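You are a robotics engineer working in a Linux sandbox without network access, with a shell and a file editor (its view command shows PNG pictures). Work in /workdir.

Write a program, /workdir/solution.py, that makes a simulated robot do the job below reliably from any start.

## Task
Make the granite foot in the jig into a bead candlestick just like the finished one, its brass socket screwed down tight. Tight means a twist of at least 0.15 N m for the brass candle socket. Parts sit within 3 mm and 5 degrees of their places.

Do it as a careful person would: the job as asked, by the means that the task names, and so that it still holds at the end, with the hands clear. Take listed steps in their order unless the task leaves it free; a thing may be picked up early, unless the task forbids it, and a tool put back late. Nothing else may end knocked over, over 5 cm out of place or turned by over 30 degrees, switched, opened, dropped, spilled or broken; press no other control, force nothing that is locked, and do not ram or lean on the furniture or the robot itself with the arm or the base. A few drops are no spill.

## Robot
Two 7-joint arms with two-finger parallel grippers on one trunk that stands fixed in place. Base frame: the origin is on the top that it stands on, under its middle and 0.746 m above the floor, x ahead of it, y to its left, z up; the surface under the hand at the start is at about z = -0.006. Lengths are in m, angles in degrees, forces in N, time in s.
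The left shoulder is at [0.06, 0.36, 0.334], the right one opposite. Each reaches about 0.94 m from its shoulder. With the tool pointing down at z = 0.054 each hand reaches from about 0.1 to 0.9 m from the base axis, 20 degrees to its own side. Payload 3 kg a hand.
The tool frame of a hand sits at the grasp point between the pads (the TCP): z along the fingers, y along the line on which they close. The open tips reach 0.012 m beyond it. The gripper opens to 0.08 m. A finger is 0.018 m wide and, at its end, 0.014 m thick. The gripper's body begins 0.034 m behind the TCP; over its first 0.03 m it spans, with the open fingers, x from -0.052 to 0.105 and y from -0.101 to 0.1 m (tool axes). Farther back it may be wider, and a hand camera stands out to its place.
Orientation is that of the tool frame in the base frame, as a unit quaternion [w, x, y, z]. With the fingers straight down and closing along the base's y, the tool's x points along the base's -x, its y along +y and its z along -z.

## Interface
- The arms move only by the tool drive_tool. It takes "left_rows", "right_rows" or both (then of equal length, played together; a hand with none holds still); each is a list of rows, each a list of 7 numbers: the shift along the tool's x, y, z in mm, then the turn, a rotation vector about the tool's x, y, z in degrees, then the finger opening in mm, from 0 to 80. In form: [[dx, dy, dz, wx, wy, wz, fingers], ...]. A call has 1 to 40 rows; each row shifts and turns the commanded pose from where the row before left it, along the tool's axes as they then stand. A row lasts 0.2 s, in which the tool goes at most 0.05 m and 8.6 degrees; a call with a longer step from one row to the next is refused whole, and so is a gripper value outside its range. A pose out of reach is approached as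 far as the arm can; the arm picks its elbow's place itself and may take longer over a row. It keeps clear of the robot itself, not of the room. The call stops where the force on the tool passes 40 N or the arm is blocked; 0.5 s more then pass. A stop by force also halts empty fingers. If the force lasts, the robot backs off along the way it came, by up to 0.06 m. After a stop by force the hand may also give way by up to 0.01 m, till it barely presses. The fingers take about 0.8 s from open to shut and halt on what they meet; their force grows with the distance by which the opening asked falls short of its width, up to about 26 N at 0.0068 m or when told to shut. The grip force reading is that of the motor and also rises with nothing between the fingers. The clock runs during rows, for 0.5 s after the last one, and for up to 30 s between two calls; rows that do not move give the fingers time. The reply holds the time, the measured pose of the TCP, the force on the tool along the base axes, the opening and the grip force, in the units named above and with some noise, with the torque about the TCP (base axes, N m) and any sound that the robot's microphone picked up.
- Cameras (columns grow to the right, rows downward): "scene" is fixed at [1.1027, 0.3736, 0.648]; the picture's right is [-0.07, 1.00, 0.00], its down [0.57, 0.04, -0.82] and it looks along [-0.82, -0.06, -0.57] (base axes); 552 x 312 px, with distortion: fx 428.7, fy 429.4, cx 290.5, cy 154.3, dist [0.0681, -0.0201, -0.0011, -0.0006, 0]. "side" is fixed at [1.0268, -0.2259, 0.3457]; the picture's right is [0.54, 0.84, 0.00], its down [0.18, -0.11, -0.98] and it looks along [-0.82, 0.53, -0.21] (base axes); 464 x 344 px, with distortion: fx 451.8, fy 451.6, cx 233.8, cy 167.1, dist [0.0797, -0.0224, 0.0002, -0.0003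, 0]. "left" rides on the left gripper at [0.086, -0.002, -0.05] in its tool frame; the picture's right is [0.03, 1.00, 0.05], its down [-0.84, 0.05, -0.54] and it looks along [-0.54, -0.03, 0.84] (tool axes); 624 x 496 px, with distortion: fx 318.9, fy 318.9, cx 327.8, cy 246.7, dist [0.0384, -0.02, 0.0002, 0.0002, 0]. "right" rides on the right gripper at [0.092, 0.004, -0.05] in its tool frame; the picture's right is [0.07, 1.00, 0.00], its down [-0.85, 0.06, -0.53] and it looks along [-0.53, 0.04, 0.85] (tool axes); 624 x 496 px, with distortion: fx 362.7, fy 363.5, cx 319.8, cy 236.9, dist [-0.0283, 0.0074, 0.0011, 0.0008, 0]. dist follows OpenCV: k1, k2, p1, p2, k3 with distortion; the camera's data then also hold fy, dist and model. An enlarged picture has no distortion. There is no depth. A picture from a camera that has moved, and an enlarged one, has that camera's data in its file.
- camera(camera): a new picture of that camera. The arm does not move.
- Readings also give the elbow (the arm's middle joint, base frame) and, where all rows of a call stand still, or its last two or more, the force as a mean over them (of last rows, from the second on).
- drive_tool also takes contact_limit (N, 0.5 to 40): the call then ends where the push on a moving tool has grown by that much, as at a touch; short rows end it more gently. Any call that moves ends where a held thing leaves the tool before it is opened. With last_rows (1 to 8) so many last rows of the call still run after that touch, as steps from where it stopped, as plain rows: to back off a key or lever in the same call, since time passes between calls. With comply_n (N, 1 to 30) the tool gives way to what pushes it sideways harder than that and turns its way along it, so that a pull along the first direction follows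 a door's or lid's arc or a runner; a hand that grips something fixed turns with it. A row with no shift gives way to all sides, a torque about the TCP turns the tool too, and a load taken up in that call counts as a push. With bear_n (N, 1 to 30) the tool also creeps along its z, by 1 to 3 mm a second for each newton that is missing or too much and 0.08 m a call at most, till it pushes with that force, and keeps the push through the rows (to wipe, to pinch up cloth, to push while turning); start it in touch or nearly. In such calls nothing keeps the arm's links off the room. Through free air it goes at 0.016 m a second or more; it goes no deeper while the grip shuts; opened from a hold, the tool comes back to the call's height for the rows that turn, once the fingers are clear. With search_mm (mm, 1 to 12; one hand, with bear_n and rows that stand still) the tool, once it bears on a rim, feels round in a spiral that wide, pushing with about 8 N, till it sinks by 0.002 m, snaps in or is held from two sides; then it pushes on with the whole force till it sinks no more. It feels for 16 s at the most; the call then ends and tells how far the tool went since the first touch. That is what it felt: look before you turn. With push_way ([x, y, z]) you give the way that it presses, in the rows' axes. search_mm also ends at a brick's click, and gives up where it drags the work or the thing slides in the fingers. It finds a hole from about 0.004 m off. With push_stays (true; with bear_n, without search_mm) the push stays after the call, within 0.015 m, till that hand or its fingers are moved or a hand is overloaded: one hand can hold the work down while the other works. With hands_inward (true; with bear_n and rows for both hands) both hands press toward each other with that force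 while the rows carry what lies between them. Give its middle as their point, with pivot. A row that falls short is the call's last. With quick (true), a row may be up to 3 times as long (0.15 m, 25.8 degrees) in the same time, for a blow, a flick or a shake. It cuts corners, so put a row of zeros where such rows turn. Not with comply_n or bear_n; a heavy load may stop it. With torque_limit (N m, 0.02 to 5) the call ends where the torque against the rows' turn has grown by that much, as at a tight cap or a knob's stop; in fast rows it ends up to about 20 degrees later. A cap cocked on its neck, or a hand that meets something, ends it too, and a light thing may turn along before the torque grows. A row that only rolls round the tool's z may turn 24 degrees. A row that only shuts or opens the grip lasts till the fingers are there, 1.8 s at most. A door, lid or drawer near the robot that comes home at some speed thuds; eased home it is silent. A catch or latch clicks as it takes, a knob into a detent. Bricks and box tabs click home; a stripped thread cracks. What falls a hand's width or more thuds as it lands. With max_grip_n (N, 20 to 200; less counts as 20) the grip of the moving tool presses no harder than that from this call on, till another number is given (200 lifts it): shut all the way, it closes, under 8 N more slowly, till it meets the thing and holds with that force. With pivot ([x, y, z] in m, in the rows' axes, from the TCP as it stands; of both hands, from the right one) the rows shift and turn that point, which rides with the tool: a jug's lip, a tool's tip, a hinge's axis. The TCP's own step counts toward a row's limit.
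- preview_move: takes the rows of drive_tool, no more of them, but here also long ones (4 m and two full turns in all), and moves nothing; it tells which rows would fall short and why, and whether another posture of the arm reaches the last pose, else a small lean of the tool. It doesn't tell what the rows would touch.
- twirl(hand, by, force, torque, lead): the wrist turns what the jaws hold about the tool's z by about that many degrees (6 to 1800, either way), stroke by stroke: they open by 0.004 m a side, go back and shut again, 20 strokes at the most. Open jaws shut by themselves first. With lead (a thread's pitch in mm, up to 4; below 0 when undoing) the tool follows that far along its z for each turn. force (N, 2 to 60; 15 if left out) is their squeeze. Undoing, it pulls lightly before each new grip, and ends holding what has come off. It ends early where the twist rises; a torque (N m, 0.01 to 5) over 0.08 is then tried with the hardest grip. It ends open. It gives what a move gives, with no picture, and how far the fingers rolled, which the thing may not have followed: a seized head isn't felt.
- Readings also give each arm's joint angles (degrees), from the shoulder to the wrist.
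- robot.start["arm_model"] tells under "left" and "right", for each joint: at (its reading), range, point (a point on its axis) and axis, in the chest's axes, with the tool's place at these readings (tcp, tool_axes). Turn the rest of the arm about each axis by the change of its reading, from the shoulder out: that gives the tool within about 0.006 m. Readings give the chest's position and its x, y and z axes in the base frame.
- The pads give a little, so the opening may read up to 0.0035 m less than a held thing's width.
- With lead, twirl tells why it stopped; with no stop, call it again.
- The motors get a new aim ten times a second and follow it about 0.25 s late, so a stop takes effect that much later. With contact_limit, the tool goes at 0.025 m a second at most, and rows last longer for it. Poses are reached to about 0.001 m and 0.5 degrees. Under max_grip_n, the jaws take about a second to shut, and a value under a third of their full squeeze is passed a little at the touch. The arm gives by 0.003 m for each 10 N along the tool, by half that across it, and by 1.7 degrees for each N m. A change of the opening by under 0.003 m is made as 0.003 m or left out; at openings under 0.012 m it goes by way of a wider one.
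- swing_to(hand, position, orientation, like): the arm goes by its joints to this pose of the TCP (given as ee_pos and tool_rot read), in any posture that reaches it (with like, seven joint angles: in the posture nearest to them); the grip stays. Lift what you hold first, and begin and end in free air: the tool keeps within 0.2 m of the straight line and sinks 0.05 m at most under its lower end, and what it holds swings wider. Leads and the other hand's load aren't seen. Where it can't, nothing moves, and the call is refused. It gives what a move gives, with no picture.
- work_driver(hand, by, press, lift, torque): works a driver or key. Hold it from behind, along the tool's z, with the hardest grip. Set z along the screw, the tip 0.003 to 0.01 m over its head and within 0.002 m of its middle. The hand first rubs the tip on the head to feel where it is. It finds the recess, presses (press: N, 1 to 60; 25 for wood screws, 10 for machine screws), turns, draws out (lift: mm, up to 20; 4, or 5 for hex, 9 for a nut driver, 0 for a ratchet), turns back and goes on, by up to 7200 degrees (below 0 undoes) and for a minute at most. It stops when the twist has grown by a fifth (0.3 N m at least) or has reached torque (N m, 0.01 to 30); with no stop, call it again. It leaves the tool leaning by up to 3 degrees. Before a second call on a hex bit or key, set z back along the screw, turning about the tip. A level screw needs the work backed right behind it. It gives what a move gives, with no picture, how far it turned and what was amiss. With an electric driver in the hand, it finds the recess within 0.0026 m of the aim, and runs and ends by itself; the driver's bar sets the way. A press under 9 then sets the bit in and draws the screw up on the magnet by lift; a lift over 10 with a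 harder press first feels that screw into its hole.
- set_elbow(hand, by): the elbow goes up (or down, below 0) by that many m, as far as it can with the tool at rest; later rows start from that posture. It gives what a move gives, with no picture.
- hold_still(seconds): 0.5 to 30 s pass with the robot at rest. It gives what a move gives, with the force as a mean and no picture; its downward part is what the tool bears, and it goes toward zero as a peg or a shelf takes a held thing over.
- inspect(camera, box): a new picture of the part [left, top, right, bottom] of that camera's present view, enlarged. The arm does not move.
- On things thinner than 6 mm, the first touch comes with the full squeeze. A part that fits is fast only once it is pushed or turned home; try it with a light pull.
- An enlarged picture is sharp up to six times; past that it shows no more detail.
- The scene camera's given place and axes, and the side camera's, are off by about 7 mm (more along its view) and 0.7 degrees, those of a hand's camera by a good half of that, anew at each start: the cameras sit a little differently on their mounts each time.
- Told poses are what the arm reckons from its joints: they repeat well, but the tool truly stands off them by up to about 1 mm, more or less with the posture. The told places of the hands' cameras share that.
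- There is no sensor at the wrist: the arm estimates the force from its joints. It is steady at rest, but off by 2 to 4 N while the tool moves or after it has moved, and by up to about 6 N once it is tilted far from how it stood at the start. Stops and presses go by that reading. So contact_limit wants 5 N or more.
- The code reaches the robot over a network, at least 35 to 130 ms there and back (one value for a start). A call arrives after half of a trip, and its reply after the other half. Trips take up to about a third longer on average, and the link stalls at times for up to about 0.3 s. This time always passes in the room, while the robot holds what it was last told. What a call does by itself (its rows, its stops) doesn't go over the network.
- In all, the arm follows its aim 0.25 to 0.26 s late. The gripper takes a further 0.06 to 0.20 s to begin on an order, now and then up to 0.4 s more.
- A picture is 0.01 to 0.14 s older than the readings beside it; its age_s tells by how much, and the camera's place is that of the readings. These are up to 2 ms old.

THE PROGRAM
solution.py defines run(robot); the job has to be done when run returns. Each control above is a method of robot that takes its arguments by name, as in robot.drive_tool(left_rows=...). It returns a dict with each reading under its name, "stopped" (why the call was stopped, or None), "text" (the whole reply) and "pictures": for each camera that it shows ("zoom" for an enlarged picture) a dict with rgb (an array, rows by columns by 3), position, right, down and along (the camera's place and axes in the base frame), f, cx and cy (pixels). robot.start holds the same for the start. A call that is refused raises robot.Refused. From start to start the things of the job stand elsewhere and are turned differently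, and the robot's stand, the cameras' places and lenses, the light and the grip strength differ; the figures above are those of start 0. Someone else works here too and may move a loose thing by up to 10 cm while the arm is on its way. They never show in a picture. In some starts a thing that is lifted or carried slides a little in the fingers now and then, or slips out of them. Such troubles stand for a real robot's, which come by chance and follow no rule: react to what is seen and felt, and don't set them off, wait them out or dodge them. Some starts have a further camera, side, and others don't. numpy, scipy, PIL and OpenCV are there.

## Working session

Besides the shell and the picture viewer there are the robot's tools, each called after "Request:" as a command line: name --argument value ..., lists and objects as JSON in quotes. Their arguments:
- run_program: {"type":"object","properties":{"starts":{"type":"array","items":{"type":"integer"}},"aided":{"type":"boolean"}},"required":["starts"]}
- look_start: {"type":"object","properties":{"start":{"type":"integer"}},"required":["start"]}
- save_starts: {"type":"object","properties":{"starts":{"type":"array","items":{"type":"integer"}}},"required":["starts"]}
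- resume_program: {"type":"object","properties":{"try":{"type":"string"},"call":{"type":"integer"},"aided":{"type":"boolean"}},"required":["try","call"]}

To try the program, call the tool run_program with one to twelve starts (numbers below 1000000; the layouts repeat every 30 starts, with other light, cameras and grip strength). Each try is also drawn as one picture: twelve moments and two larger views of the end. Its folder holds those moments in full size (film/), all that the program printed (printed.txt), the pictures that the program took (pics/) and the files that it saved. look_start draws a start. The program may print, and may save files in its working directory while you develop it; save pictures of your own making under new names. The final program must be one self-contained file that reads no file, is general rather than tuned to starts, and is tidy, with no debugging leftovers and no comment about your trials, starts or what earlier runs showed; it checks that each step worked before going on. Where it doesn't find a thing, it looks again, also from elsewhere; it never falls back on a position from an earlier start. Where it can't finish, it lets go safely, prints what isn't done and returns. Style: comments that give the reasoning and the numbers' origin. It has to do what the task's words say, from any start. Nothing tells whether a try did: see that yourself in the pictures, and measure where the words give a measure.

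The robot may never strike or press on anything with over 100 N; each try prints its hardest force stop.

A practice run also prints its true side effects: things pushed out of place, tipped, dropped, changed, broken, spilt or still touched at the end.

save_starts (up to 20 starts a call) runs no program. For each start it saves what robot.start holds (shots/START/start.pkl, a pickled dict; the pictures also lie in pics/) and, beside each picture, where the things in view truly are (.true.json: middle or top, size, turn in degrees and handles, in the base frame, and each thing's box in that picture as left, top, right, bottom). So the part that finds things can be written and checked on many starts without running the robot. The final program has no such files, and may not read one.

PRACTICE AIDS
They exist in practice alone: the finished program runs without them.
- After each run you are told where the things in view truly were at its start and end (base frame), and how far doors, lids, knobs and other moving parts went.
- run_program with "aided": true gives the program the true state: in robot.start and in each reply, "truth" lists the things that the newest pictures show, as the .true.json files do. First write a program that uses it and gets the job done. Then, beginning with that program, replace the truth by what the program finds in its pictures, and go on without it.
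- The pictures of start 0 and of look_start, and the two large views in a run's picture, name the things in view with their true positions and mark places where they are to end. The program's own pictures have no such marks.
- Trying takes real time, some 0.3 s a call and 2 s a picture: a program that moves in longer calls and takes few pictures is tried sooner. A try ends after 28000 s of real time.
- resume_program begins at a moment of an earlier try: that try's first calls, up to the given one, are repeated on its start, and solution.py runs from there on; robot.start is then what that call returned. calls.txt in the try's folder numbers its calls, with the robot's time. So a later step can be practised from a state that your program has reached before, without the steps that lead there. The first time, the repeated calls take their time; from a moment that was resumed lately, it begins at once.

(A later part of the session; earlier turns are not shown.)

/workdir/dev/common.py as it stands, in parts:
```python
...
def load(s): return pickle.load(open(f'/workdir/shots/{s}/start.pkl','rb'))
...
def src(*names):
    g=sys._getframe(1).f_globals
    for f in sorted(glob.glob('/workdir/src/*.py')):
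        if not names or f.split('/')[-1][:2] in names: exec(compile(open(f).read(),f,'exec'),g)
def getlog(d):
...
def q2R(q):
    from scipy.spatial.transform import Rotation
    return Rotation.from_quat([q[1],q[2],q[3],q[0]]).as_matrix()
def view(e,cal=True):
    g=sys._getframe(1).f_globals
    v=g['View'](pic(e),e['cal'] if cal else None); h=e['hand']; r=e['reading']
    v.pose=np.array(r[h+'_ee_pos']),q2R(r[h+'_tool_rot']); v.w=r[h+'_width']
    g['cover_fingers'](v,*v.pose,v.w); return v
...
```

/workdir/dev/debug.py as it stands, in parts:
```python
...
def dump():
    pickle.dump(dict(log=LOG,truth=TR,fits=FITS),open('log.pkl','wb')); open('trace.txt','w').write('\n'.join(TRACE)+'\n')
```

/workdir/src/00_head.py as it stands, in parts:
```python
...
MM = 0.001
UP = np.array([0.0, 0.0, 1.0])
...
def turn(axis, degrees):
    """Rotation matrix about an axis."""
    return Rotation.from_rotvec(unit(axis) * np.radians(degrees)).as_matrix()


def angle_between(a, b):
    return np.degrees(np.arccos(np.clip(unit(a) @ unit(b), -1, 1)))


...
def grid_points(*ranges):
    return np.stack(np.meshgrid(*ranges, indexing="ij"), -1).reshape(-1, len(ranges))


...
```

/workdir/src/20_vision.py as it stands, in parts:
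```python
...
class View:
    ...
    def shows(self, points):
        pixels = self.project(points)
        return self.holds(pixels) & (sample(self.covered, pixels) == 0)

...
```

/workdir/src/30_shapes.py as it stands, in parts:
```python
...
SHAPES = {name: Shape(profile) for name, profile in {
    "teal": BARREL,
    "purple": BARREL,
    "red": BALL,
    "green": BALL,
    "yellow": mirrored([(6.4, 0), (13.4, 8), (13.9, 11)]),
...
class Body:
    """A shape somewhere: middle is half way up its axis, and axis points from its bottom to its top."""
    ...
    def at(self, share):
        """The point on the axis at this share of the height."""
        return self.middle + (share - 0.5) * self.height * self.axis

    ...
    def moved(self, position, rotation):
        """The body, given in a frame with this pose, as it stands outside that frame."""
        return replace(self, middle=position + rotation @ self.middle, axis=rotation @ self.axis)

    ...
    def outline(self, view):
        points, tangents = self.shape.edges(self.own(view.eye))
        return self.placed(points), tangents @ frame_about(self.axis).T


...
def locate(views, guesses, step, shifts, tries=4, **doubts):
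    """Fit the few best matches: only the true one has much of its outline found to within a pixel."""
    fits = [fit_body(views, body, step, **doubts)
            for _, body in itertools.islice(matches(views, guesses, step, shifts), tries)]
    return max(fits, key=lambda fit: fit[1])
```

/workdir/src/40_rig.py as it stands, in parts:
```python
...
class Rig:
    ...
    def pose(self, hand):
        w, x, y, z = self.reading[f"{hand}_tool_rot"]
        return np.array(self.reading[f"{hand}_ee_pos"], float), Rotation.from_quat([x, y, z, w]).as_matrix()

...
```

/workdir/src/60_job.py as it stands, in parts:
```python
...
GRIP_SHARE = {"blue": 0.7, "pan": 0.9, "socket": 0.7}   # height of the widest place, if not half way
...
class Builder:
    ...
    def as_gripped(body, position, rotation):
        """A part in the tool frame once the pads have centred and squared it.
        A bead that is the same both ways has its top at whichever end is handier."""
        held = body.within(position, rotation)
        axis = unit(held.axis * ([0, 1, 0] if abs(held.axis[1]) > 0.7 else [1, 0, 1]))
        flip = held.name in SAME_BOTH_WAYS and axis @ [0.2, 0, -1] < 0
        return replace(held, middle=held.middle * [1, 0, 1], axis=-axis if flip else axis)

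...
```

```bash
cd /workdir && cat src/50_bench.py
```

```text
# ---------------------------------------------------------------------------
# The bench: what stands where, and looking to find out
# ---------------------------------------------------------------------------

SURVEY_HEIGHT = 0.56    # from here a hand camera shows about a metre of the table
NEAR_HEIGHT = 0.43      # the lowest at which the hand passes over everything
WORK_RADIUS = 0.49      # round the jig; the job's things stand within it, other jobs' beyond
NO_BALLS = np.zeros((0, 4))
ANY_PART = np.array([(0, 0, 0.0045, 0.031)])    # a ball round whichever part is between the pads


def other(hand):
    return HANDS[hand == "left"]


class Bench:
    def __init__(self, rig):
        self.rig = rig
        scene = View(rig.robot.camera(camera="scene")["pictures"]["scene"])
        aim = scene.on_level(scene.middle, 0)       # the scene camera is aimed roughly at the work
        self.middle = np.clip(aim, [0.25, -0.55, 0], [0.45, 0.55, 0])
        self.patches = []           # nothing is surveyed yet, so the arms stay high
        self.table = 0.0
        self.scale = 1.0
        self.post = None            # the collar and rod of the foot in the jig
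        self.jig_yaw = 0.0
        self.sample = None          # the pan and socket of the finished candlestick
        self.loose = {}             # parts on the table, as last seen
        self.clutter = NO_BALLS     # other things near the part last looked for
        self.guessed = []           # places of doubtful matches that have been tried
        self.stack = []             # parts on the rod
        self.hand = None            # the hand at work
        self.way_out = []           # the places by which it gets free again

    # Getting about

    def plate(self):
        return Block(self.post.middle, self.table + PLATE_HEIGHT * self.scale,
                     half=(PLATE_HALF * self.scale,) * 2, yaw=self.jig_yaw)

    def candlestick_blocks(self):
        if not self.patches:
            return []
        foot, sample = self.post.at(0), self.sample
        slab, cleat = SLAB_HALF * self.scale, CLEAT_REACH * self.scale
        blocks = [Block(foot, foot[2], half=(slab, slab), yaw=self.jig_yaw),
                  *(Block(foot, foot[2] - 0.005, half=(cleat, 0.7 * slab), yaw=self.jig_yaw + more) for more in (0, 90)),
                  Block(foot, self.post.at(1)[2], THREAD.radius),
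                  Block(sample.middle, self.table + 0.025, 0.055), Block(sample.middle, sample.at(1)[2] + 0.005, 0.023),
                  Block(sample.middle, sample.middle[2], 0.036, bottom=sample.at(0)[2] - 0.005)]
        return blocks + [self.block_round(body) for body in self.stack]

    @staticmethod
    def block_round(body):
        upright = abs(body.axis[2]) > 0.95
        half_height = body.height / 2 if upright else body.radius
        top, bottom = body.middle[2] + half_height, body.middle[2] - half_height
        if upright:
            return Block(body.middle, top, body.radius, bottom=bottom)
        yaw = np.degrees(np.arctan2(body.axis[1], body.axis[0]))
        return Block(body.middle, top, 0.004, (body.height / 2 - 0.003, body.radius - 0.004), yaw, bottom)

    def blocks(self, without=None):
        if not self.patches:
            return []
        parts = [self.block_round(body) for name, body in self.loose.items() if name != without]
        return self.candlestick_blocks() + [self.plate()] + parts

    def room(self, hand, tool=None, without=None, clutter=NO_BALLS, other_joints=RESTING):
        """The surroundings of one arm; as a rule the other one rests meanwhile."""
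        frames = link_frames(other(hand), other_joints)
        links = LINK_BALLS[other(hand)] + [np.array([(0, 0, -0.07, 0.125)])]
        balls = np.vstack([TRUNK_BALLS, clutter, *(carried(frames[:, i], link)[0] for i, link in enumerate(links))])
        return Surroundings(hand, hand_balls(OPEN) if tool is None else tool, self.blocks(without),
                            balls, self.table, self.patches)

    def travel(self, hand, joints):
        tool = np.vstack([hand_balls(self.rig.width(hand)), ANY_PART if self.rig.holds(hand) else NO_BALLS])
        self.rig.travel(self.room(hand, tool, other_joints=self.rig.joints(other(hand))), joints)

    def rest(self, hand):
        if np.abs(self.rig.joints(hand) - RESTING).max() > 15:
            self.travel(hand, RESTING)

    def go(self, options, purpose):
        """Get to the first pose of the best option that turns out to be reachable."""
        self.leave()
        reason, failed = "no posture is clear", []
        untried = (option for option in self.rig.workable(options)
                   if all(joint_distance(option.joints, joints) > ALIKE for joints in failed))
        for option in itertools.islice(untried, 8):
            try:
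                self.rest(other(option.hand))
                self.travel(option.hand, option.joints)
                if len(option.poses) == 1 or self.rig.can_follow(option.room, option.whole_way()[1:]):
                    break
                reason = "the arm would not get through"
            except Setback as setback:
                reason = setback
            failed.append(option.joints)
        else:
            raise Setback(f"could not get into place to {purpose}: {reason}")
        self.hand, (position, rotation) = option.hand, option.poses[0]
        self.way_out = [position, position + option.above * UP]
        if option.above and self.rig.feel(option.hand, position, rotation) > 3 * MM:
            raise Setback(f"the hand touched something on its way to {purpose}")
        return option

    def leave(self):
        """Back up the way the hand came, till it is free to swing."""
        while self.way_out:
            (position, rotation), goal = self.rig.pose(self.hand), self.way_out.pop(0)
            try:
                if goal[2] > position[2] + 2 * MM:
                    self.rig.move(self.hand, goal, rotation, speed=0.035)
            except Slipped:     # that ends a move early
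                self.way_out.insert(0, goal)
                raise

    # Looking

    def look_down(self, point, height, hands=HANDS, yaws=range(0, 360, 30), leeway=(0, 0.08, 0.16, 0.3)):
        """Put a camera over a point, or as near as it gets. Returns the hand and its yaw."""
        rooms = [self.room(hand) for hand in hands]
        for away in leeway:
            places = [at_height(point + away * heading(way), 0) for way in range(0, 360 if away else 1, 60)]
            options = [Option(room, [self.rig.viewpoint(room.hand, place, height, yaw, LOOK_DOWN)],
                              self.sight_cost(point, place + height * UP), yaw)
                       for room in rooms for place in places for yaw in yaws]
            with contextlib.suppress(Setback):
                option = self.go(options, "look down")
                return option.hand, option.detail
        raise Setback("no camera gets over the place to be looked at")

    def from_two_sides(self, point, distance, slope=45, yaws=range(0, 360, 15)):
        """Aim a camera down this slope at a point from one side, then from another. Yields the hand each time.
        A little chance in the choice makes a second try look from elsewhere."""
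        for _ in range(2):
            options = []
            for room, yaw, further in itertools.product(map(self.room, HANDS), yaws, (0, 0.08, 0.18)):
                pose = self.rig.viewpoint(room.hand, point, distance + further, yaw, LOOK_DOWN - 90 + slope)
                options.append(Option(room, [pose], 12 * further + self.sight_cost(point, pose[0]) + self.rig.rng.random(), yaw))
            option = self.go(options, "look from the side")
            yield option.hand
            yaws = [option.detail + side * more for side in (-1, 1) for more in range(60, 136, 15)]

    def sight_cost(self, point, eye):
        """High where the trunk or the sample stands in the line of sight."""
        line = np.array(ball_row(point + 0.06 * unit(eye - point), eye, 0.025, 15))
        blocks = TRUNK_BLOCKS + [block for block in self.candlestick_blocks() if apart(block.middle, point) > 0.03]
        return 10 * (min(ball_gap(line, TRUNK_BALLS), *(block.gap(line).min() for block in blocks)) < 0)

    def lookouts(self):
        """Places to look down from, nearest to the work first; together they show all that is in reach."""
        places = [*grid_points([0.2, 0.55], np.arange(-0.7, 0.71, 0.35), [0]),
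                  *grid_points([-0.1], [-0.65, -0.18, 0.18, 0.65], [0])]
        return sorted(places, key=lambda place: apart(place, self.middle))

    # The first survey

    def check_cameras(self):
        """Calibrate both hand cameras over the work. Returns the pictures taken for it."""
        for hand in HANDS:
            position, rotation = self.rig.pose(hand)
            self.rig.move(hand, at_height(position, max(position[2], Surroundings.UNSEEN_HEIGHT + 0.05)), rotation)
        views = []
        for hand in sorted(HANDS, key=lambda hand: -apart(SHOULDER[hand], self.middle)):
            for share in (0, 0.3, 0.6, 1):      # failing that, ever nearer to where this arm works at ease
                point = self.middle + share * (SHOULDER[hand] * [1, 0.5, 0] + [0.35, 0, 0] - self.middle)
                with contextlib.suppress(Setback):
                    _, yaw = self.look_down(point, SURVEY_HEIGHT, [hand], leeway=[0])
                    before = self.rig.quarters(hand)
                    self.look_down(point, SURVEY_HEIGHT, [hand], range(yaw + 120, yaw + 241, 30), leeway=[0])
                    after = self.rig.quarters(hand)
                    self.rig.calibrate(hand, before, after)
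                    views += before + after
                    break
            else:
                raise Setback(f"the {hand} camera could not be checked")
        return views

    def find_candlesticks(self, views):
        """Find the bare foot and the finished candlestick; both stand on speckled slabs."""
        tried = []
        for lookout in self.lookouts():
            for place in granite_places(views):
                known = [body.middle for body in (self.post, self.sample) if body]
                if (len(known) < 2 and all(apart(place, p) > 0.08 for p in known)
                        and sum(apart(place, p) < 0.04 for p in tried) < 2):
                    tried.append(place)
                    with contextlib.suppress(Setback):
                        self.examine(place)
            if self.post and self.sample:
                self.middle, self.patches = self.post.middle, [(self.post.middle, WORK_RADIUS)]
                return
            views = self.rig.quarters(self.look_down(lookout, SURVEY_HEIGHT)[0])
        raise Setback("did not find " + ("the finished candlestick" if self.post else "the foot in its jig"))

    def examine(self, place):
        """See whether a slab carries a bare rod, or a pan and a socket. The sample may be stouter or slimmer."""
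        base, top = at_height(place, PLATE_HEIGHT + SLAB_HEIGHT), at_height(place, PAN_LEVEL + 0.014)
        low, high = zip(*[[self.rig.close_up(hand, point, 0.055) for point in (base, top)]
                          for hand in self.from_two_sides((base + top) / 2, 0.4)])
        crowns = [Body("sample", CROWN.stretched(factor), top, UP, 1.0) for factor in (0.91, 1, 1.1)]
        crown, finished = locate(high, crowns, 2 * MM, shifts_within(2 * MM, 0.028, 0.022), 8, grow=0.05)
        post, bare = locate_post(low, high, base, 0.026)
        if bare > max(finished, SEEN):
            self.post = post
        elif finished > SEEN:
            self.sample = crown

    def measure_foot(self):
        """From close by, the heights of collar and rod tip give the parts' scale and the table's height."""
        base, tip = self.post.at(0), self.post.at(1)
        low, high, wide = zip(*[[self.rig.close_up(hand, *aim) for aim in ((base, 0.025), (tip, 0.025), (base, 0.09))]
                                for hand in self.from_two_sides(self.post.middle, 0.24)])
        post, found = locate_post(low, high, base, 0.008)
        if found < SEEN:
            raise Setback("the rod and its collar are not seen clearly")
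        self.post, self.scale = post, post.scale
        self.table = post.at(0)[2] - (SLAB_HEIGHT + PLATE_HEIGHT) * post.scale
        squares = (at_height(post.middle, self.plate().top), PLATE_HALF), (post.at(0), SLAB_HALF)
        self.jig_yaw = max(range(0, 90, 2), key=lambda yaw: sum(
            support(wide, lambda view: square_outline(middle, half * post.scale, yaw), np.zeros((1, 3)), 3 * MM)[0]
            for middle, half in squares))

    def read_candlestick(self, crown, level):
        """From low down, so that the pan does not hide the top bead."""
        middle = at_height(crown.middle, level + 0.09)
        views = [self.rig.close_up(hand, middle, 0.075) for hand in self.from_two_sides(middle, 0.28, slope=27)]
        return read_beads(views, crown, level)

    # Loose parts

    def level_at(self, point):
        """Height of what a loose part lies on: the table or, if it rolled there, the jig's plate."""
        plate = self.plate()
        return plate.top if plate.gap(np.array([*at_height(point, self.table), 0])) < 0 else self.table

    def scan(self, place, height, wanted):
        """Look from above for the wanted part, and keep track of the others.
        Returns how sure its best match is, that match and the pictures."""
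        hand, _ = self.look_down(place, height)
        views = self.rig.quarters(hand)
        for view, block in itertools.product(views, self.candlestick_blocks() + TRUNK_BLOCKS):
            view.cover(block.corners())
        for name in SHAPES:
            known = self.loose.get(name)
            below = known and apart(known.middle, views[0].eye) < 0.25
            if name != wanted and (known and not below or name in [body.name for body in self.stack]):
                continue
            roughs = self.candidates(views, name)
            if below and name != wanted and any(apart(rough.middle, known.middle) < 0.01 for rough in roughs):
                body, found = known, SURE
            else:
                body, found = self.best_confirmed(hand, [known] * bool(below) + roughs[:5 if name == wanted else 2])
            if name == wanted:
                sighting = found, body, views
            if found >= SURE:
                self.note(body)
                for view in views:      # so that it is not taken for another part as well
                    view.cover(body.outline(view)[0])
        return sighting

    def note(self, body):
        """Remember where a part lies; whatever was thought to lie there has gone."""
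        self.loose = {name: old for name, old in self.loose.items() if apart(old.middle, body.middle) > 0.018}
        self.loose[body.name] = body

    def best_confirmed(self, hand, roughs):
        best = None, 0.0
        for rough in roughs:
            best = max(best, self.confirm(hand, rough), key=lambda fit: fit[1])
            if best[1] > SURE + 0.05:
                break
        return best

    def candidates(self, views, name):
        """Rough poses that a part may have in pictures from above, likeliest first."""
        rated, reach = [], max(0.4 * SHAPES[name].height, 0.009)    # a long part is roundest off its middle
        for view in views:
            for pixel in likely_pixels(view, name, self.scale):
                level = self.level_at(view.on_level(pixel, self.table + 0.015))
                guesses = list(resting_poses(name, self.scale, view, pixel, level, 20))
                score, body = next(matches([view], guesses, 1.5 * MM, shifts_within(1.5 * MM, reach)))
                rated.append((score * colour_match([view], body), body.middle, body))
        return [body for score, _, body in well_apart(rated, 0.02) if score > 0.12]

    def confirm(self, hand, rough):
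        """A part's exact pose from a close-up, and how sure it is: not at all if another part fits better there."""
        view = self.rig.close_up(hand, rough.middle, max(rough.radius, rough.height / 2) + 0.016)
        body, found, colour = self.fit_resting(view, rough.name, rough.middle)
        for name in WOOD_LIKE if rough.name in WOOD_LIKE else ():
            if name != rough.name and SEEN < found < 1.5 * SURE:
                rival, rival_found, rival_colour = self.fit_resting(view, name, body.middle)
                if rival_found * rival_colour > found * colour and apart(rival.middle, body.middle) < 0.015:
                    return body, 0.0
        return body, found

    def fit_resting(self, view, name, near):
        """The best resting pose near a place, the share of its outline found and the match of its colour.
        That share counts for less where the part is half hidden, too dark or far from the work."""
        guesses = list(resting_poses(name, self.scale, view, view.project(near), self.level_at(near), 10))
        body, found = locate([view], guesses, MM, shifts_within(MM, 0.012), 8, shift=(5, 5, 0), lean=3, grow=0.005)
        colour = colour_match([view], body)
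        found *= min(view.shows(body.outline(view)[0]).mean() / 0.8, 1) * (colour > RIGHT_COLOUR)
        found *= 1 if apart(body.middle, self.middle) < WORK_RADIUS else 0.7
        if name == "cream":     # its ribs blur its outline, which its whiteness makes up for
            found *= np.interp(paleness(view, body), (1.3, 1.8), (0.5, 1.2))
        return replace(body, scale=self.scale), found, colour

    def find(self, name):
        """Look for a part from straight above where it was last seen, then all round the work.
        Only if a whole round shows no clear match is the best doubtful one tried, and none of those twice."""
        looks = [(place, SURVEY_HEIGHT) for place in [self.middle] + self.lookouts()]
        if name in self.loose:
            looks.insert(0, (self.loose[name].middle, NEAR_HEIGHT))
        best, body, views = SEEN, None, None
        for place, height in looks:
            with contextlib.suppress(Setback):
                found, match, pictures = self.scan(place, height, name)
                if found >= SURE or found > best and all(apart(match.middle, old) > 0.02 for old in self.guessed):
                    best, body, views = found, match, pictures
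            if best >= SURE:
                break
        else:
            if body is None or len(self.guessed) > 3:
                raise Missing(f"did not find the {name} part")
            self.guessed.append(body.middle)
        self.note(body)
        if height != NEAR_HEIGHT:
            with contextlib.suppress(Setback):
                _, _, views = self.scan(body.middle, NEAR_HEIGHT, name)
        del self.patches[1:]
        self.note_clutter(views, body.middle)
        return self.loose.setdefault(name, body)

    def note_clutter(self, views, middle):
        """Whatever near a part is darker than shade, or greener than wood as the sample's sign is,
        may be in the hand's way."""
        cells = at_height(middle, self.table + 0.015) + shifts_within(0.01, 0.18)
        odd = np.zeros(len(cells), bool)
        for view in views:
            for block in self.blocks() + BASE_PLATES:
                view.cover(replace(block, radius=block.radius + 0.008).corners())
            shown = view.shows(cells)
            red, green, blue = view.colours(cells[shown]).T + 5
            odd[shown] |= (red < 0.85 * green) | (red + green + blue < 0.35 * np.percentile(view.rgb.sum(2), 25))
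        self.clutter = np.column_stack([cells[odd] + 0.012 * UP, np.full(odd.sum(), 0.01)])
```

```bash
cd /workdir && cat dev/debug.py dev/full.py; cat dev/held.py; ls runs 2>/dev/null | tail -20; ls
```

```text
# ---- dev only
import pickle, time, traceback, functools, sys
LOG=[]; TR={}; DBG={}; TRACE=[]; FITS=[]; NOWTR={}
np.set_printoptions(suppress=True,linewidth=200)
def _kind(n): return {'enamel':'pan','brass':'socket','granite':'foot','finished':'sample','sample':'sign'}.get(n.split()[0],n.split()[0]) if any(w in n for w in ('clay bead','drip pan','candle','granite foot','sample sign')) else n
def callers(n=2,skip=2):
    f=sys._getframe(skip); names=[]
    while f:
        if f.f_code.co_name not in ('enlarged','close_up','<listcomp>','<genexpr>','wrapped','run','<module>','_run','<lambda>','inspect','keep') and f.f_code.co_filename.endswith('solution.py'): names.append(f.f_code.co_name)
        f=f.f_back
    return '<'.join(names[:n])
def _truth(rep):
    for t in rep.get('truth') or []: NOWTR[_kind(t['name'])]=t; TR.setdefault(t['name'],t)
def spy(robot):
    def keep(hand,rep):
        _truth(rep)
        p=dict(list(rep['pictures'].values())[0]); p['rgb']=cv2.imencode('.png',p['rgb'],[cv2.IMWRITE_PNG_COMPRESSION,1])[1] if not JPG else cv2.imencode('.jpg',p['rgb'],[cv2.IMWRITE_JPEG_QUALITY,95,cv2.IMWRITE_JPEG_SAMPLING_FACTOR,cv2.IMWRITE_JPEG_SAMPLING_FACTOR_444])[1]
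        rig=DBG.get('rig'); rd=rig.reading if rig else robot.start
        LOG.append(dict(tag=callers(),pic=p,hand=hand,err=rig.mount_error[hand].copy() if rig else None,t=rd['t'],
            truth=dict(NOWTR),reading={k:v for k,v in rd.items() if k.startswith(HANDS)}))
        return rep
    _truth(robot.start)
    class R:
        def __getattr__(s,k): return getattr(robot,k)
        def camera(s,camera): return keep(camera,robot.camera(camera=camera)) if camera in HANDS else robot.camera(camera=camera)
        def inspect(s,camera,box): return keep(camera,robot.inspect(camera=camera,box=box))
    return R()
JPG=True
def after(owner,name,fn):
    old=getattr(owner,name) if isinstance(owner,type) else owner[name]
    @functools.wraps(old)
    def wrapped(*a,**k):
        r=old(*a,**k)
        try: fn(r,*a,**k)
        except Exception as e: TRACE.append('HOOK ERROR %s %r'%(name,e))
        return r
    setattr(owner,name,wrapped) if isinstance(owner,type) else owner.__setitem__(name,wrapped)
def now(): return '%d/%d'%(DBG['rig'].reading['t'] if 'rig' in DBG else 0,len(LOG))
def tr(*a): TRACE.append(now()+' '+' '.join(map(str,a)))
def mm(v): return (np.asarray(v)*1000).round(1)
def vs(b):
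    t=NOWTR.get({'thread':'foot','post':'foot','collar':'foot','crown':'socket'}.get(b.name,b.name))
    if not t: return ''
    if b.name in ('thread','post','sample','crown'): return 'err %s'%mm(b.at(1)-np.r_[t['centre'][:2],t['foot_top_z'][1]])
    return 'err %s'%mm(b.middle-t['centre'])
def bs(b): return '%s at %s axis %s s %.3f %s'%(b.name,mm(b.middle),b.axis.round(2),b.scale,vs(b))
after(Rig,'__init__',lambda r,s,*a:DBG.update(rig=s))
after(Bench,'__init__',lambda r,s,*a:DBG.update(bench=s))
after(Builder,'__init__',lambda r,s,*a:DBG.update(builder=s))
after(Rig,'enlarged',lambda r,*a:setattr(r,'idx',len(LOG)-1))
after(Rig,'calibrate',lambda r,s,h,*a:tr('cal',h,mm(s.mount_error[h])))
def _fit(r,views,*a,**k):
    b,f=r; FITS.append(([getattr(v,'idx',-1) for v in views],b.name,b.shape.profile,b.middle.copy(),b.axis.copy(),b.scale,f)); tr('fit',callers(2,3),FITS[-1][0],'found %.2f'%f,bs(b))
after(globals(),'fit_body',_fit)
def _call(r,s,control,**k):
    _truth(s.reading); DBG['n']=DBG.get('n',0)+1
    h=k.get('hand') or next((h for h in HANDS if h+'_rows' in k),'left')
    if r or s.reading.get('heard') or control=='twirl' or 'contact_limit' in k or 'max_grip_n' in k or 'bear_n' in k:
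        tr(' ',control,callers(2,3),'at',mm(s.pose(h)[0]),'w %.1f'%(s.width(h)*1000),'g',s.reading[h+'_gripper_force'],'F',s.reading[h+'_wrist_force'],(r or '')[:70],s.reading.get('heard') or '',s.reading.get('fingers rolled') or '',(s.reading['strokes'],s.joints(h)[6]) if 'strokes' in s.reading else '')
after(Rig,'call',_call)
def _sw(r,s,h,j):
    if not r: tr('!! missed swing',h,j.round(),'now',s.joints(h).round())
after(Rig,'swing',_sw)
def _go(o,s,opts,purpose):
    R=o.poses[-1][1]
    tr('went',purpose,o.hand,'cost %.1f'%o.cost,'tilt %.0f'%np.degrees(np.arctan2(R[2,0],-R[2,2])),o.detail if not isinstance(o.detail,Body) else '',o.joints.round(),'gap %.1f'%(o.room.hand_gap(o.poses)*1e3),'above %.2f'%o.above if o.above else '')
after(Bench,'go',_go)
def _sb(s,m): Exception.__init__(s,m); tr('!!',callers(2,2),str(m)[:250])
Setback.__init__=_sb
def dump():
    pickle.dump(dict(log=LOG,truth=TR,fits=FITS),open('log.pkl','wb')); open('trace.txt','w').write('\n'.join(TRACE)+'\n')
after(Bench,'measure_foot',lambda r,s:tr('foot scale %.3f table %.4f yaw %d'%(s.scale,s.table,s.jig_yaw),NOWTR.get('foot')))
after(Bench,'read_candlestick',lambda r,s,*a:tr('sample',[b.name+'+-'[int(b.axis[2]<0)] for b in r]))
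after(Bench,'scan',lambda r,s,*a:tr('scan','%.2f'%r[0]))
after(Bench,'note_clutter',lambda r,s,*a:tr('clutter',len(s.clutter)))
after(Builder,'add',lambda r,s,n:tr('== added',n))
after(globals(),'colour_match',lambda r,v,b:callers(1,3) in ('scan','candidates','confirm') or tr('   colour',b.name,'%.2f'%r))
_run=run
def run(robot):
    t0=time.time()
    try: _run(spy(robot))
    except Exception: traceback.print_exc()
    dump(); print('real',round(time.time()-t0),'cpu',round(time.process_time()),now())
STEPS=10
TW=[]
after(Rig,'twist',lambda r,s,h:TW.append(r))
after(Builder,'swing_socket',lambda r,s,*a:tr('twist %.2f'%(TW[-2]-TW[-1])))
from common import *
src()
np.set_printoptions(suppress=True,legacy='1.25',linewidth=200)
from collections import defaultdict
R=defaultdict(list); CASES=[]
for run in sorted(glob.glob('/workdir/runs/'+sys.argv[1])):
    run=run.split('/')[-1]
    try: D=getlog(run)
    except Exception: continue
    L=D['log']; F=D['fits']
    sc=[float(l.split()[3]) for l in open(f'/workdir/runs/{run}/trace.txt') if 'foot scale' in l]
    for i,e in enumerate(L):
        if e['tag'].startswith('look_at_held<put_on_rod') and e['truth']:
            v=view(e); fs=[f for f in F if f[0]==[i]]; th=[f for f in F if f[0]==[i-2,i-1]]
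            if not fs or not th: continue
            f=max(fs,key=lambda f:f[-1]); t=max(th,key=lambda f:f[-1])
            err=f[3]-e['truth'][f[1]]['centre']; terr=(t[3]-e['truth']['foot']['centre'])*[1,1,0]
            d=unit(f[3]-v.eye); h=unit(v.pose[1][:,1]); 
            R[f[1]].append((run[9:],(err-terr)@d*1e3,(err-terr)@h*1e3,np.linalg.norm((err-terr)[:2])*1e3,(f[5]/sc[0]-1)*100,f[6]))
for k,r in R.items():
    a=np.array([x[1:] for x in r]); print(k,len(a),'depth %.1f±%.1f side %.1f±%.1f'%(a[:,0].mean(),a[:,0].std(),a[:,1].mean(),a[:,1].std()),'xy max',np.sort(a[:,2])[-3:].round(1),'grow%% %.1f±%.1f'%(a[:,3].mean(),a[:,3].std()),'found min %.2f'%a[:,4].min())
029_start52
029_start53
029_start54
029_start55
029_start56
029_start57
030_start53
031_start53
032_start46
032_start53
032_start57
032_start58
032_start61
032_start69
032_start71
032_start72
032_start73
032_start77
032_start80
032_start85
build.sh
dev
pics
runs
shots
solution.py
src
start0
view
```

```bash
cd /workdir && cat dev/fake.py dev/sock.py dev/show.py dev/ed.py dev/tr.py
```

```text
from common import *
import time
src()
np.set_printoptions(suppress=True,linewidth=200)
def layout(s):
    T={kind(n):t for n,t in truth(s).items() if any(w in n for w in ('clay bead','drip pan','candle','granite foot','sample sign'))}
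    try: T={**json.load(open('/workdir/dev/extra.json')).get(str(s),{}),**T}
    except FileNotFoundError: pass
    return T
def builder(s):
    T=layout(s); st=load(s)
    if 'foot' not in T: return None,T
    class R:
        start=st
        def camera(self,camera): return st
    B=Builder(R()); b=B.bench; f=T['foot']; b.scale=sc=f['size'][2]/0.1573
    for h in HANDS: st[h+'_joint angles']=RESTING.copy()
    b.table=f['foot_top_z'][0]-PLATE_HEIGHT*sc
    b.post=Body('post',POST,at_height(f['centre'],f['foot_top_z'][1]-POST.height*sc/2),UP,sc); b.jig_yaw=f['yaw']
    S=T.get('sample',dict(centre=[2,2,0],foot_top_z=[0,.18])); b.sample=Body('sample',CROWN,at_height(S['centre'],S['foot_top_z'][1]-0.02),UP,1)
    b.middle,b.patches=b.post.middle,[(b.post.middle,WORK_RADIUS)]
    for n in SHAPES:
        if n in T: b.loose[n]=Body(n,SHAPES[n],np.array(T[n]['centre']),UP if n!='socket' else -heading(T[n]['yaw']),sc)
    return B,T
def tilt(o): R=o.poses[-1][1]; return round(np.degrees(np.arctan2(R[2,0],-R[2,2])))
if __name__=='__main__':
  for s in eval(sys.argv[1]):
    B,T=builder(s)
    if not B: print(s,'no foot'); continue
    out=[];t0=time.time()
    for n in 'teal cream red yellow blue pan socket'.split():
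        o=next(B.rig.workable(B.grip_options(B.bench.loose[n],NO_BALLS),afresh=True),None)
        out.append(n[:3]+(':NONE' if o is None else ':%s%d%s %.1f'%(o.hand[0],tilt(o),('' if o.detail else 'FETCH')+'/'*int(apart(o.poses[0][0],o.poses[-1][0])>.01)+'^'*int(o.above>0),o.cost)+(str(o.joints.round().astype(int)).replace('  ',' ') if o and (abs(o.joints[2])>50 or abs(o.joints[4])>90 or joint_room(o.joints)<10) else '')))
        B.bench.stack.append(B.seated(n)); B.bench.loose.pop(n)
    print(s,*out,'%.0fs'%(time.time()-t0),flush=True)
import sys,glob,re,subprocess
for d in sorted(glob.glob(f'/workdir/runs/{sys.argv[1]}/trace.txt')):
    run=d.split('/')[-2]
    L=subprocess.run(['python','tr.py',run],capture_output=True,text=True).stdout.splitlines()
    name=sys.argv[2] if len(sys.argv)>2 else 'socket'
    for i,l in enumerate(L):
        if f'put the {name} part on the rod' in l and 'went' in l:
            o=[run[:3]+run[9:],re.search(r'(\w)\w+ cost',l)[1]+re.search(r'tilt (\S+)',l)[1]]
            for m in L[i+1:i+7]:
                if 'went' in m: break
                f=re.search(r'found (\S+) .* axis (\[.*?\]) .*err (\[.*\])',m)
                if f: o.append(m.split()[1][:4]+' '+f[1]+(f[2] if 'seat' in m else '')+f[3])
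                if 'feel<put' in m: o.append('F'+re.search(r'F (\[.*?\])',m)[1].replace(',','')+('STOP' if 'stopped' in m else ''))
                if '!!' in m: o.append(m[m.index('!!'):][:70])
            print(*o)
from common import *
src()
D=getlog(sys.argv[1]); L=D['log']
if len(sys.argv)==2:
    print(' '.join(f"{i}:{e['tag']}" for i,e in enumerate(L) if i==0 or e['tag']!=L[i-1]['tag']),len(L)); sys.exit()
sel=eval(sys.argv[2]); n=int(sys.argv[3]); sc=float(sys.argv[4])
ims=[]
for i in sel:
    if i>=len(L): continue
    e=L[i]; v=View(pic(e),e['err'] if e['err'] is not None else (0,)*6); k=sc*624/v.size[0]
    im=cv2.resize(v.rgb,None,fx=k,fy=k,interpolation=cv2.INTER_AREA)
    fits=[f for f in D.get('fits',[]) if i in f[0]]
    if fits and len(sys.argv)<6:
        _,name,prof,m,a,s,f=max(fits,key=lambda f:f[-1])
        dots(im,(v.project(Body(name,Shape(prof/MM),m,a,s).outline(v)[0])+.5)*k-.5,r=0.8)
    ims.append(label(im,f"{i} {e['tag']}"))
save('log.png',grid(ims,n))
def sub(f,*pairs):
    import glob
    p=glob.glob(f'/workdir/src/{f}*.py')[0]; s=open(p).read()
    for a,b in zip(pairs[::2],pairs[1::2]):
        assert s.count(a)>=1,('missing',a)
        s=s.replace(a,b)
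    open(p,'w').write(s)
def fn(f,name,new):
    """replace a whole def (method or function) by new text"""
    import glob,ast
    p=glob.glob(f'/workdir/src/{f}*.py')[0]; s=open(p).read()
    n=[n for n in ast.walk(ast.parse(s)) if isinstance(n,ast.FunctionDef) and n.name==name]
    assert len(n)==1,(name,len(n)); n=n[0]
    L=s.split('\n'); a=min([n.lineno]+[d.lineno for d in n.decorator_list])-1; b=n.end_lineno
    new=new.strip('\n')
    if not new:
        while b<len(L) and not L[b].strip(): b+=1
    L[a:b]=new.split('\n') if new else []
    open(p,'w').write('\n'.join(L))
import sys,glob,re
f=sorted(glob.glob(f'/workdir/runs/{sys.argv[1]}/trace.txt'))[-1]
out=[]
for l in open(f).read().splitlines():
    m=re.match(r'(\S+ fit \S+ \[.*?\]) found (\S+) (\S+)',l)
    if m:
        key=m[1]+m[3]
        if out and out[-1][0]==key:
            if float(m[2])>out[-1][1]: out[-1]=(key,float(m[2]),l)
            continue
        out.append((key,float(m[2]),l))
    else: out.append((None,0,l))
for _,_,l in out: print(re.sub(r'\s+',' ',l.replace('fit locate<','').replace('drive_tool ','').replace('-0.]','0]').replace('-0. ','0 ')).replace('[ ','[').replace(' ]',']')[:190])
```

```bash
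cd /workdir/dev && cat common.py; ls ../runs | tr '\n' ' '; du -sh ../runs; cat > t.py <<'E'
from common import *
src()
D=getlog('032_start72'); L=D['log']
for i,e in enumerate(L):
    if e['tag'].startswith('look_at_held'): print(i,e['tag'],e['truth'].get('socket'))
E
python t.py | tail -3
```

```text
import pickle, json, glob, numpy as np, cv2
def load(s): return pickle.load(open(f'/workdir/shots/{s}/start.pkl','rb'))
def truth(s):
    T={}
    for f in glob.glob(f'/workdir/shots/{s}/pics/*.true.json'):
        for t in json.load(open(f))['things']:
            d=T.setdefault(t['name'],dict(t,boxes={}))
            d['boxes'][f.split('_')[-1].split('.')[0]]=t.get('box')
    return T
def save(name,img): cv2.imwrite('/workdir/view/'+name, np.ascontiguousarray(img[...,::-1]) if img.ndim==3 else img)
def grid(imgs,n):
    h=max(i.shape[0] for i in imgs); w=max(i.shape[1] for i in imgs)
    R=(len(imgs)+n-1)//n
    o=np.zeros((R*h,n*w,3),np.uint8)
    for k,i in enumerate(imgs):
        if i.ndim==2: i=np.dstack([i]*3)
        o[k//n*h:k//n*h+i.shape[0],k%n*w:k%n*w+i.shape[1]]=i
    return o
import sys
def src(*names):
    g=sys._getframe(1).f_globals
    for f in sorted(glob.glob('/workdir/src/*.py')):
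        if not names or f.split('/')[-1][:2] in names: exec(compile(open(f).read(),f,'exec'),g)
def getlog(d):
    d=sorted(glob.glob(f'/workdir/runs/{d}'))[-1]
    D=pickle.load(open(d+'/log.pkl','rb'))
    errs={}
    for e in D['log']:
        if e['err'] is not None: errs[e['hand']]=e['err']
    for e in D['log']:
        e['cal']=errs.get(e['hand'])
    return D
def pic(e): return dict(e['pic'],rgb=cv2.imdecode(e['pic']['rgb'],1))
def label(im,t,y=14): cv2.putText(im,str(t),(4,y),0,0.5,(0,0,0),3); cv2.putText(im,str(t),(4,y),0,0.5,(255,255,0),1); return im
def dots(im,px,c=(0,255,0),r=1):
    for u in np.atleast_2d(px):
        if np.abs(u).max()<1e4: cv2.circle(im,tuple(np.round(u*8).astype(int)),int(r*8),c,-1,cv2.LINE_AA,3)
    return im
def q2R(q):
    from scipy.spatial.transform import Rotation
    return Rotation.from_quat([q[1],q[2],q[3],q[0]]).as_matrix()
def view(e,cal=True):
    g=sys._getframe(1).f_globals
    v=g['View'](pic(e),e['cal'] if cal else None); h=e['hand']; r=e['reading']
    v.pose=np.array(r[h+'_ee_pos']),q2R(r[h+'_tool_rot']); v.w=r[h+'_width']
    g['cover_fingers'](v,*v.pose,v.w); return v
def kind(n): return {'enamel':'pan','brass':'socket','granite':'foot','finished':'sample','sample':'sign'}.get(n.split()[0],n.split()[0])
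003_start0 004_start0 005_start20 006_start20 007_start20 008_start20 009_start20 010_start20 011_start20 012_start7 013_start30 013_start34 014_start30 014_start39 014_start50 015_start33 015_start39 015_start50 016_start39 016_start50 017_start39 017_start50 018_start39 018_start50 019_start39 019_start50 020_start30 020_start34 020_start41 020_start50 021_start11 021_start13 021_start16 021_start17 021_start18 021_start2 021_start21 021_start23 021_start25 021_start29 021_start4 021_start6 022_start21 023_start32 023_start34 023_start41 023_start47 024_start30 024_start32 024_start34 024_start43 024_start48 024_start51 024_start55 024_start59 025_start30 025_start31 025_start33 025_start35 025_start36 025_start37 025_start38 025_start40 025_start42 025_start43 025_start44 025_start55 026_start30 027_start30 028_start30 029_start30 029_start31 029_start37 029_start45 029_start46 029_start49 029_start52 029_start53 029_start54 029_start55 029_start56 029_start57 030_start53 031_start53 032_start46 032_start53 032_start57 032_start58 032_start61 032_start69 032_start71 032_start72 032_start73 032_start77 032_start80 032_start85 8.0G	../runs
125 look_at_held<put_on_rod {'name': 'brass candle socket', 'centre': [0.352, 0.139, 0.009], 'size': [0.029, 0.029, 0.038], 'yaw': 47.0, 'tilt': 90, 'foot_top_z': [-0.006, 0.023]}
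135 look_at_held<put_on_rod {'name': 'brass candle socket', 'centre': [0.253, 0.132, 0.18], 'size': [0.029, 0.029, 0.038], 'yaw': -15.0, 'tilt': 0, 'foot_top_z': [0.162, 0.199]}
138 look_at_held<put_on_rod {'name': 'brass candle socket', 'centre': [0.264, 0.181, 0.191], 'size': [0.029, 0.029, 0.038], 'yaw': 29.0, 'tilt': 12, 'foot_top_z': [0.168, 0.213]}
```

```bash
cd /workdir/dev && cat > hds.py <<'E'
from common import *
import re
src()
np.set_printoptions(suppress=True,legacy='1.25',linewidth=200)
C=[]
for run in sorted(glob.glob('/workdir/runs/*')):
    run=run.split('/')[-1]
    if int(run[:3])<21: continue
    try: D=getlog(run)
    except Exception: continue
    L=D['log']; F=D['fits']; T=open(f'/workdir/runs/{run}/trace.txt').read().splitlines()
    sc=[float(l.split()[3]) for l in T if 'foot scale' in l]
    if not sc: continue
    grips={}
    for l in T:
        m=re.match(r'\d+/(\d+)\s+drive_tool fingers<pick at \[(.*?)\] w (\S+) g (\S+)',l)
        if m and float(m[4])>8: grips[int(m[1])]=np.array(m[2].split(),float)/1e3
    for i,e in enumerate(L):
        if e['tag'].startswith('look_at_held') and e['truth']:
            fs=[f for f in F if f[0]==[i]]
            g=[k for k in grips if k<=i]
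            if not fs or not g: continue
            g=max(g); name=fs[0][1]
            cf=[f for f in F if f[0]==[g-1] and f[1]==name]
            if not cf or name not in e['truth']: continue
            f=max(cf,key=lambda f:f[-1]); h=e['hand']
            R=q2R(L[g-1]['reading'][h+'_tool_rot'])
            prior=Builder.as_gripped(Body(name,SHAPES[name],f[3],f[4],sc[0]),grips[g],R)
            nth=sum(1 for k in range(g,i) if L[k]['tag'].startswith('look_at_held'))
            C.append(dict(run=run,i=i,e=e,name=name,pm=prior.middle,pa=prior.axis,scale=sc[0],nth=nth,truth=e['truth'][name],gtilt=np.degrees(np.arctan2(R[2,0],-R[2,2]))))
pickle.dump(C,open('hds.pkl','wb'))
print(len(C))
E
time python hds.py; cat > t.py <<'E'
from common import *
src()
np.set_printoptions(suppress=True,legacy='1.25',linewidth=200)
C=pickle.load(open('hds.pkl','rb'))
from collections import defaultdict
R=defaultdict(list)
for c in C:
    e=c['e']; h=e['hand']; p=np.array(e['reading'][h+'_ee_pos']); Q=q2R(e['reading'][h+'_tool_rot'])
    d=((np.array(c['truth']['centre'])-p)@Q-c['pm'])*1e3
    pt=angle_between(Q@c['pa'],UP); tt=c['truth'].get('tilt',0); tt=min(tt,180-tt); pt=min(pt,180-pt)
    if np.linalg.norm(d)>2.5 or abs(tt-pt)>3: print(c['run'],c['i'],c['name'],c['nth'],'d',d.round(1),'tilt true',tt,'prior %.0f'%pt,e['tag'][12:],'g',e['reading'][h+'_gripper_force'])
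    else: R[c['name']].append(d)
for k,v in R.items(): print(k,len(v),np.mean(v,0).round(1),np.std(v,0).round(1))
E
python t.py
```

```text
337
023_start32 78 cream 0 d [-0.9  0.3  0.2] tilt true 4 prior 0 <put_on_rod g 20.9
024_start32 78 cream 0 d [-1.   0.3 -0. ] tilt true 4 prior 0 <put_on_rod g 17.5
024_start48 70 teal 0 d [-0.4 -0.5 -0.7] tilt true 4 prior 0 <put_on_rod g 18.3
024_start51 115 yellow 0 d [-1.4 -0.1  0.5] tilt true 4 prior 0 <put_on_rod g 16.4
024_start51 143 socket 0 d [-1.7 -0.9  1.8] tilt true 90 prior 90 <put_down g 18.2
024_start51 159 socket 0 d [3.3 0.6 5.5] tilt true 0 prior 0 <put_on_rod g 17.5
024_start59 78 cream 0 d [ 0.7  0.5 -1.9] tilt true 4 prior 1 <put_on_rod g 17.8
024_start59 81 cream 1 d [-0.   0.2 -2.8] tilt true 11 prior 3 <put_on_rod g 18.6
024_start59 84 cream 2 d [ 0.7  0.  -2.5] tilt true 1 prior 11 <put_on_rod g 17.5
024_start59 126 pan 0 d [ 0.8 -0.4 -0.6] tilt true 4 prior 1 <put_on_rod g 17.3
025_start30 106 yellow 0 d [0.6 0.7 1.2] tilt true 6 prior 0 <put_on_rod g 20.0
025_start31 137 socket 0 d [ 0.4  0.5 -0.2] tilt true 90 prior 87 <put_down g 19.4
025_start43 100 yellow 0 d [-0.1  0.5 -1.4] tilt true 4 prior 0 <put_on_rod g 18.3
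025_start44 71 teal 0 d [-1.  -0.7  0.9] tilt true 4 prior 1 <put_on_rod g 18.7
025_start44 123 pan 0 d [-0.3  0.2  0.3] tilt true 5 prior 0 <put_on_rod g 18.4
025_start55 134 socket 0 d [ 6.3  0.3 13. ] tilt true 88 prior 90 <put_down g 21.3
025_start55 135 socket 1 d [ 6.3  0.3 13. ] tilt true 88 prior 90 <put_down g 21.3
025_start55 136 socket 2 d [ 6.3  0.3 13. ] tilt true 88 prior 90 <put_down g 21.3
025_start55 137 socket 3 d [ 6.3  0.3 13. ] tilt true 88 prior 90 <put_down g 21.3
025_start55 138 socket 4 d [ 6.3  0.3 13. ] tilt true 88 prior 90 <put_down g 21.3
025_start55 139 socket 5 d [ 6.3  0.3 13. ] tilt true 88 prior 90 <put_down g 21.3
025_start55 140 socket 6 d [ 6.3  0.3 13. ] tilt true 88 prior 90 <put_down g 21.3
025_start55 141 socket 7 d [ 6.3  0.3 13. ] tilt true 88 prior 90 <put_down g 21.3
025_start55 142 socket 8 d [ 6.3  0.3 13. ] tilt true 88 prior 90 <put_down g 21.3
025_start55 143 socket 9 d [ 6.3  0.3 13. ] tilt true 88 prior 90 <put_down g 21.3
029_start30 119 pan 0 d [-0.6  0.6  2.9] tilt true 4 prior 0 <put_on_rod g 20.8
029_start31 109 yellow 0 d [-1.3  0.7 -0.3] tilt true 8 prior 0 <put_on_rod g 18.4
029_start52 130 socket 0 d [ 1.6  0.3 -2.1] tilt true 0 prior 0 <put_on_rod g 22.0
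029_start53 77 cream 0 d [ 1.8  0.8 -1.5] tilt true 3 prior 0 <put_on_rod g 18.0
029_start53 109 blue 0 d [ 2.   0.2 -2.1] tilt true 1 prior 0 <put_on_rod g 17.5
029_start53 129 socket 0 d [ 0.8  0.9 -2.5] tilt true 0 prior 1 <put_on_rod g 17.1
029_start56 108 yellow 0 d [-0.4  0.7 -0.1] tilt true 5 prior 0 <put_on_rod g 17.1
032_start53 67 teal 0 d [ 1.6  0.2 -2. ] tilt true 0 prior 0 <put_on_rod g 16.9
032_start53 77 cream 0 d [ 0.8  1.1 -2.5] tilt true 1 prior 0 <put_on_rod g 18.3
032_start53 99 yellow 0 d [ 1.9  0.2 -2.1] tilt true 0 prior 1 <put_on_rod g 18.4
032_start53 109 blue 0 d [ 2.   0.5 -1.5] tilt true 1 prior 0 <put_on_rod g 17.2
032_start58 136 socket 0 d [-1.3 -0.5  3.9] tilt true 0 prior 0 <put_on_rod g 16.7
032_start61 105 yellow 0 d [-2.4  1.   1.9] tilt true 5 prior 0 <put_on_rod g 17.6
032_start61 131 pan 0 d [0.8 0.2 5.9] tilt true 4 prior 0 <put_on_rod g 18.0
032_start61 148 socket 0 d [-4.5 -0.2  1.7] tilt true 0 prior 0 <put_on_rod g 18.3
032_start80 97 red 0 d [-1.5  0.1  0.1] tilt true 7 prior 0 <put_on_rod g 18.1
032_start80 134 pan 0 d [-0.1 -0.1  1.8] tilt true 4 prior 1 <put_on_rod g 18.6
032_start80 137 pan 1 d [ 0.6 -0.3  1.6] tilt true 10 prior 4 <put_on_rod g 17.8
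032_start80 140 pan 2 d [1.6 0.2 2. ] tilt true 1 prior 14 <put_on_rod g 17.8
teal 42 [-0.2  0.2 -0.1] [0.6 0.4 0.9]
red 45 [-0.1  0.3 -0.1] [0.8 0.4 0.8]
yellow 36 [ 0.1  0.2 -0.1] [0.7 0.4 0.7]
blue 39 [-0.   0.2  0.1] [0.7 0.4 0.7]
pan 36 [-0.   0.3 -0.1] [0.7 0.4 0.8]
socket 55 [ 0.3  0.2 -0. ] [0.8 0.4 0.8]
cream 40 [-0.1  0.1  0. ] [0.7 0.5 0.7]
real	0m3.883s
user	0m1.840s
sys	0m0.837s
```

```bash
cd /workdir/dev && cat > hds2.py <<'E'
from common import *
import time
src()
cv2.setNumThreads(1)
C=pickle.load(open('hds.pkl','rb')); part=int(sys.argv[1]); out={}
for k,c in enumerate(C):
    if k%2!=part or (c['nth']>1 and 'put_down' in c['e']['tag']): continue
    v=view(c['e']); name=c['name']
    body=Body(name,SHAPES[name],c['pm'],c['pa'],c['scale']).moved(*v.pose)
    pivot = body.at(GRIP_SHARE.get(name, 0.5))
    shifts = grid_points(range(-2, 3), range(-16, 17), range(-12, 13, 6)) * MM @ v.axes
    near = grid_points(range(-2, 3), range(-8, 9), [0]) * MM @ v.axes
    R=[]
    def add(kind,tip,f):
        b,found=f; R.append(dict(kind=kind,tip=tip,m=b.middle,a=b.axis,found=found,edges=v.shows(b.outline(v)[0]).sum()))
    for lean in (0.5,2,4):
        add('near%g'%lean,0,locate([v],[body],MM,near,2,shift=(2,2,2),lean=lean,grow=0.006))
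    add('tight',0,locate([v],[body],MM,near,2,shift=(1,1,1),lean=1,grow=0.006))
    for tip in range(-40,41,8):
        g=replace(body, middle=body.middle - pivot).moved(pivot, turn(v.pose[1][:, 1], tip))
        add('wide',tip,locate([v],[g],MM,shifts,2,shift=(2,2,2),lean=4,grow=0.006))
    out[k]=R
pickle.dump(out,open(f'hds2_{part}.pkl','wb'))
E
export OMP_NUM_THREADS=1 OPENBLAS_NUM_THREADS=1; time (python hds2.py 0 & python hds2.py 1; wait); grep -h "stopped .* mm past" ../runs/0{25,29,32}*/printed.txt | wc -l;  grep "stopped .* mm past\|tipped" ../runs/0{24,25,29,32}*/printed.txt
```

```text
2
../runs/024_start59/printed.txt:Setback: the cream part stopped 1.8 mm past the rod's tip.
../runs/024_start59/printed.txt:Setback: the cream part has tipped in the fingers.
../runs/025_start33/printed.txt:Setback: the socket part has tipped in the fingers.
../runs/025_start33/printed.txt:Setback: the socket part has tipped in the fingers.
../runs/032_start46/printed.txt:Setback: the yellow part stopped 0.2 mm past the rod's tip.
../runs/032_start72/printed.txt:Setback: the socket part has tipped in the fingers.
../runs/032_start73/printed.txt:Setback: the red part has tipped in the fingers.
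../runs/032_start73/printed.txt:Setback: the red part has tipped in the fingers.
../runs/032_start80/printed.txt:Setback: the pan part stopped -0.9 mm past the rod's tip.
../runs/032_start80/printed.txt:Setback: the pan part has tipped in the fingers.
real	1m51.491s
user	3m38.553s
sys	0m2.328s
```

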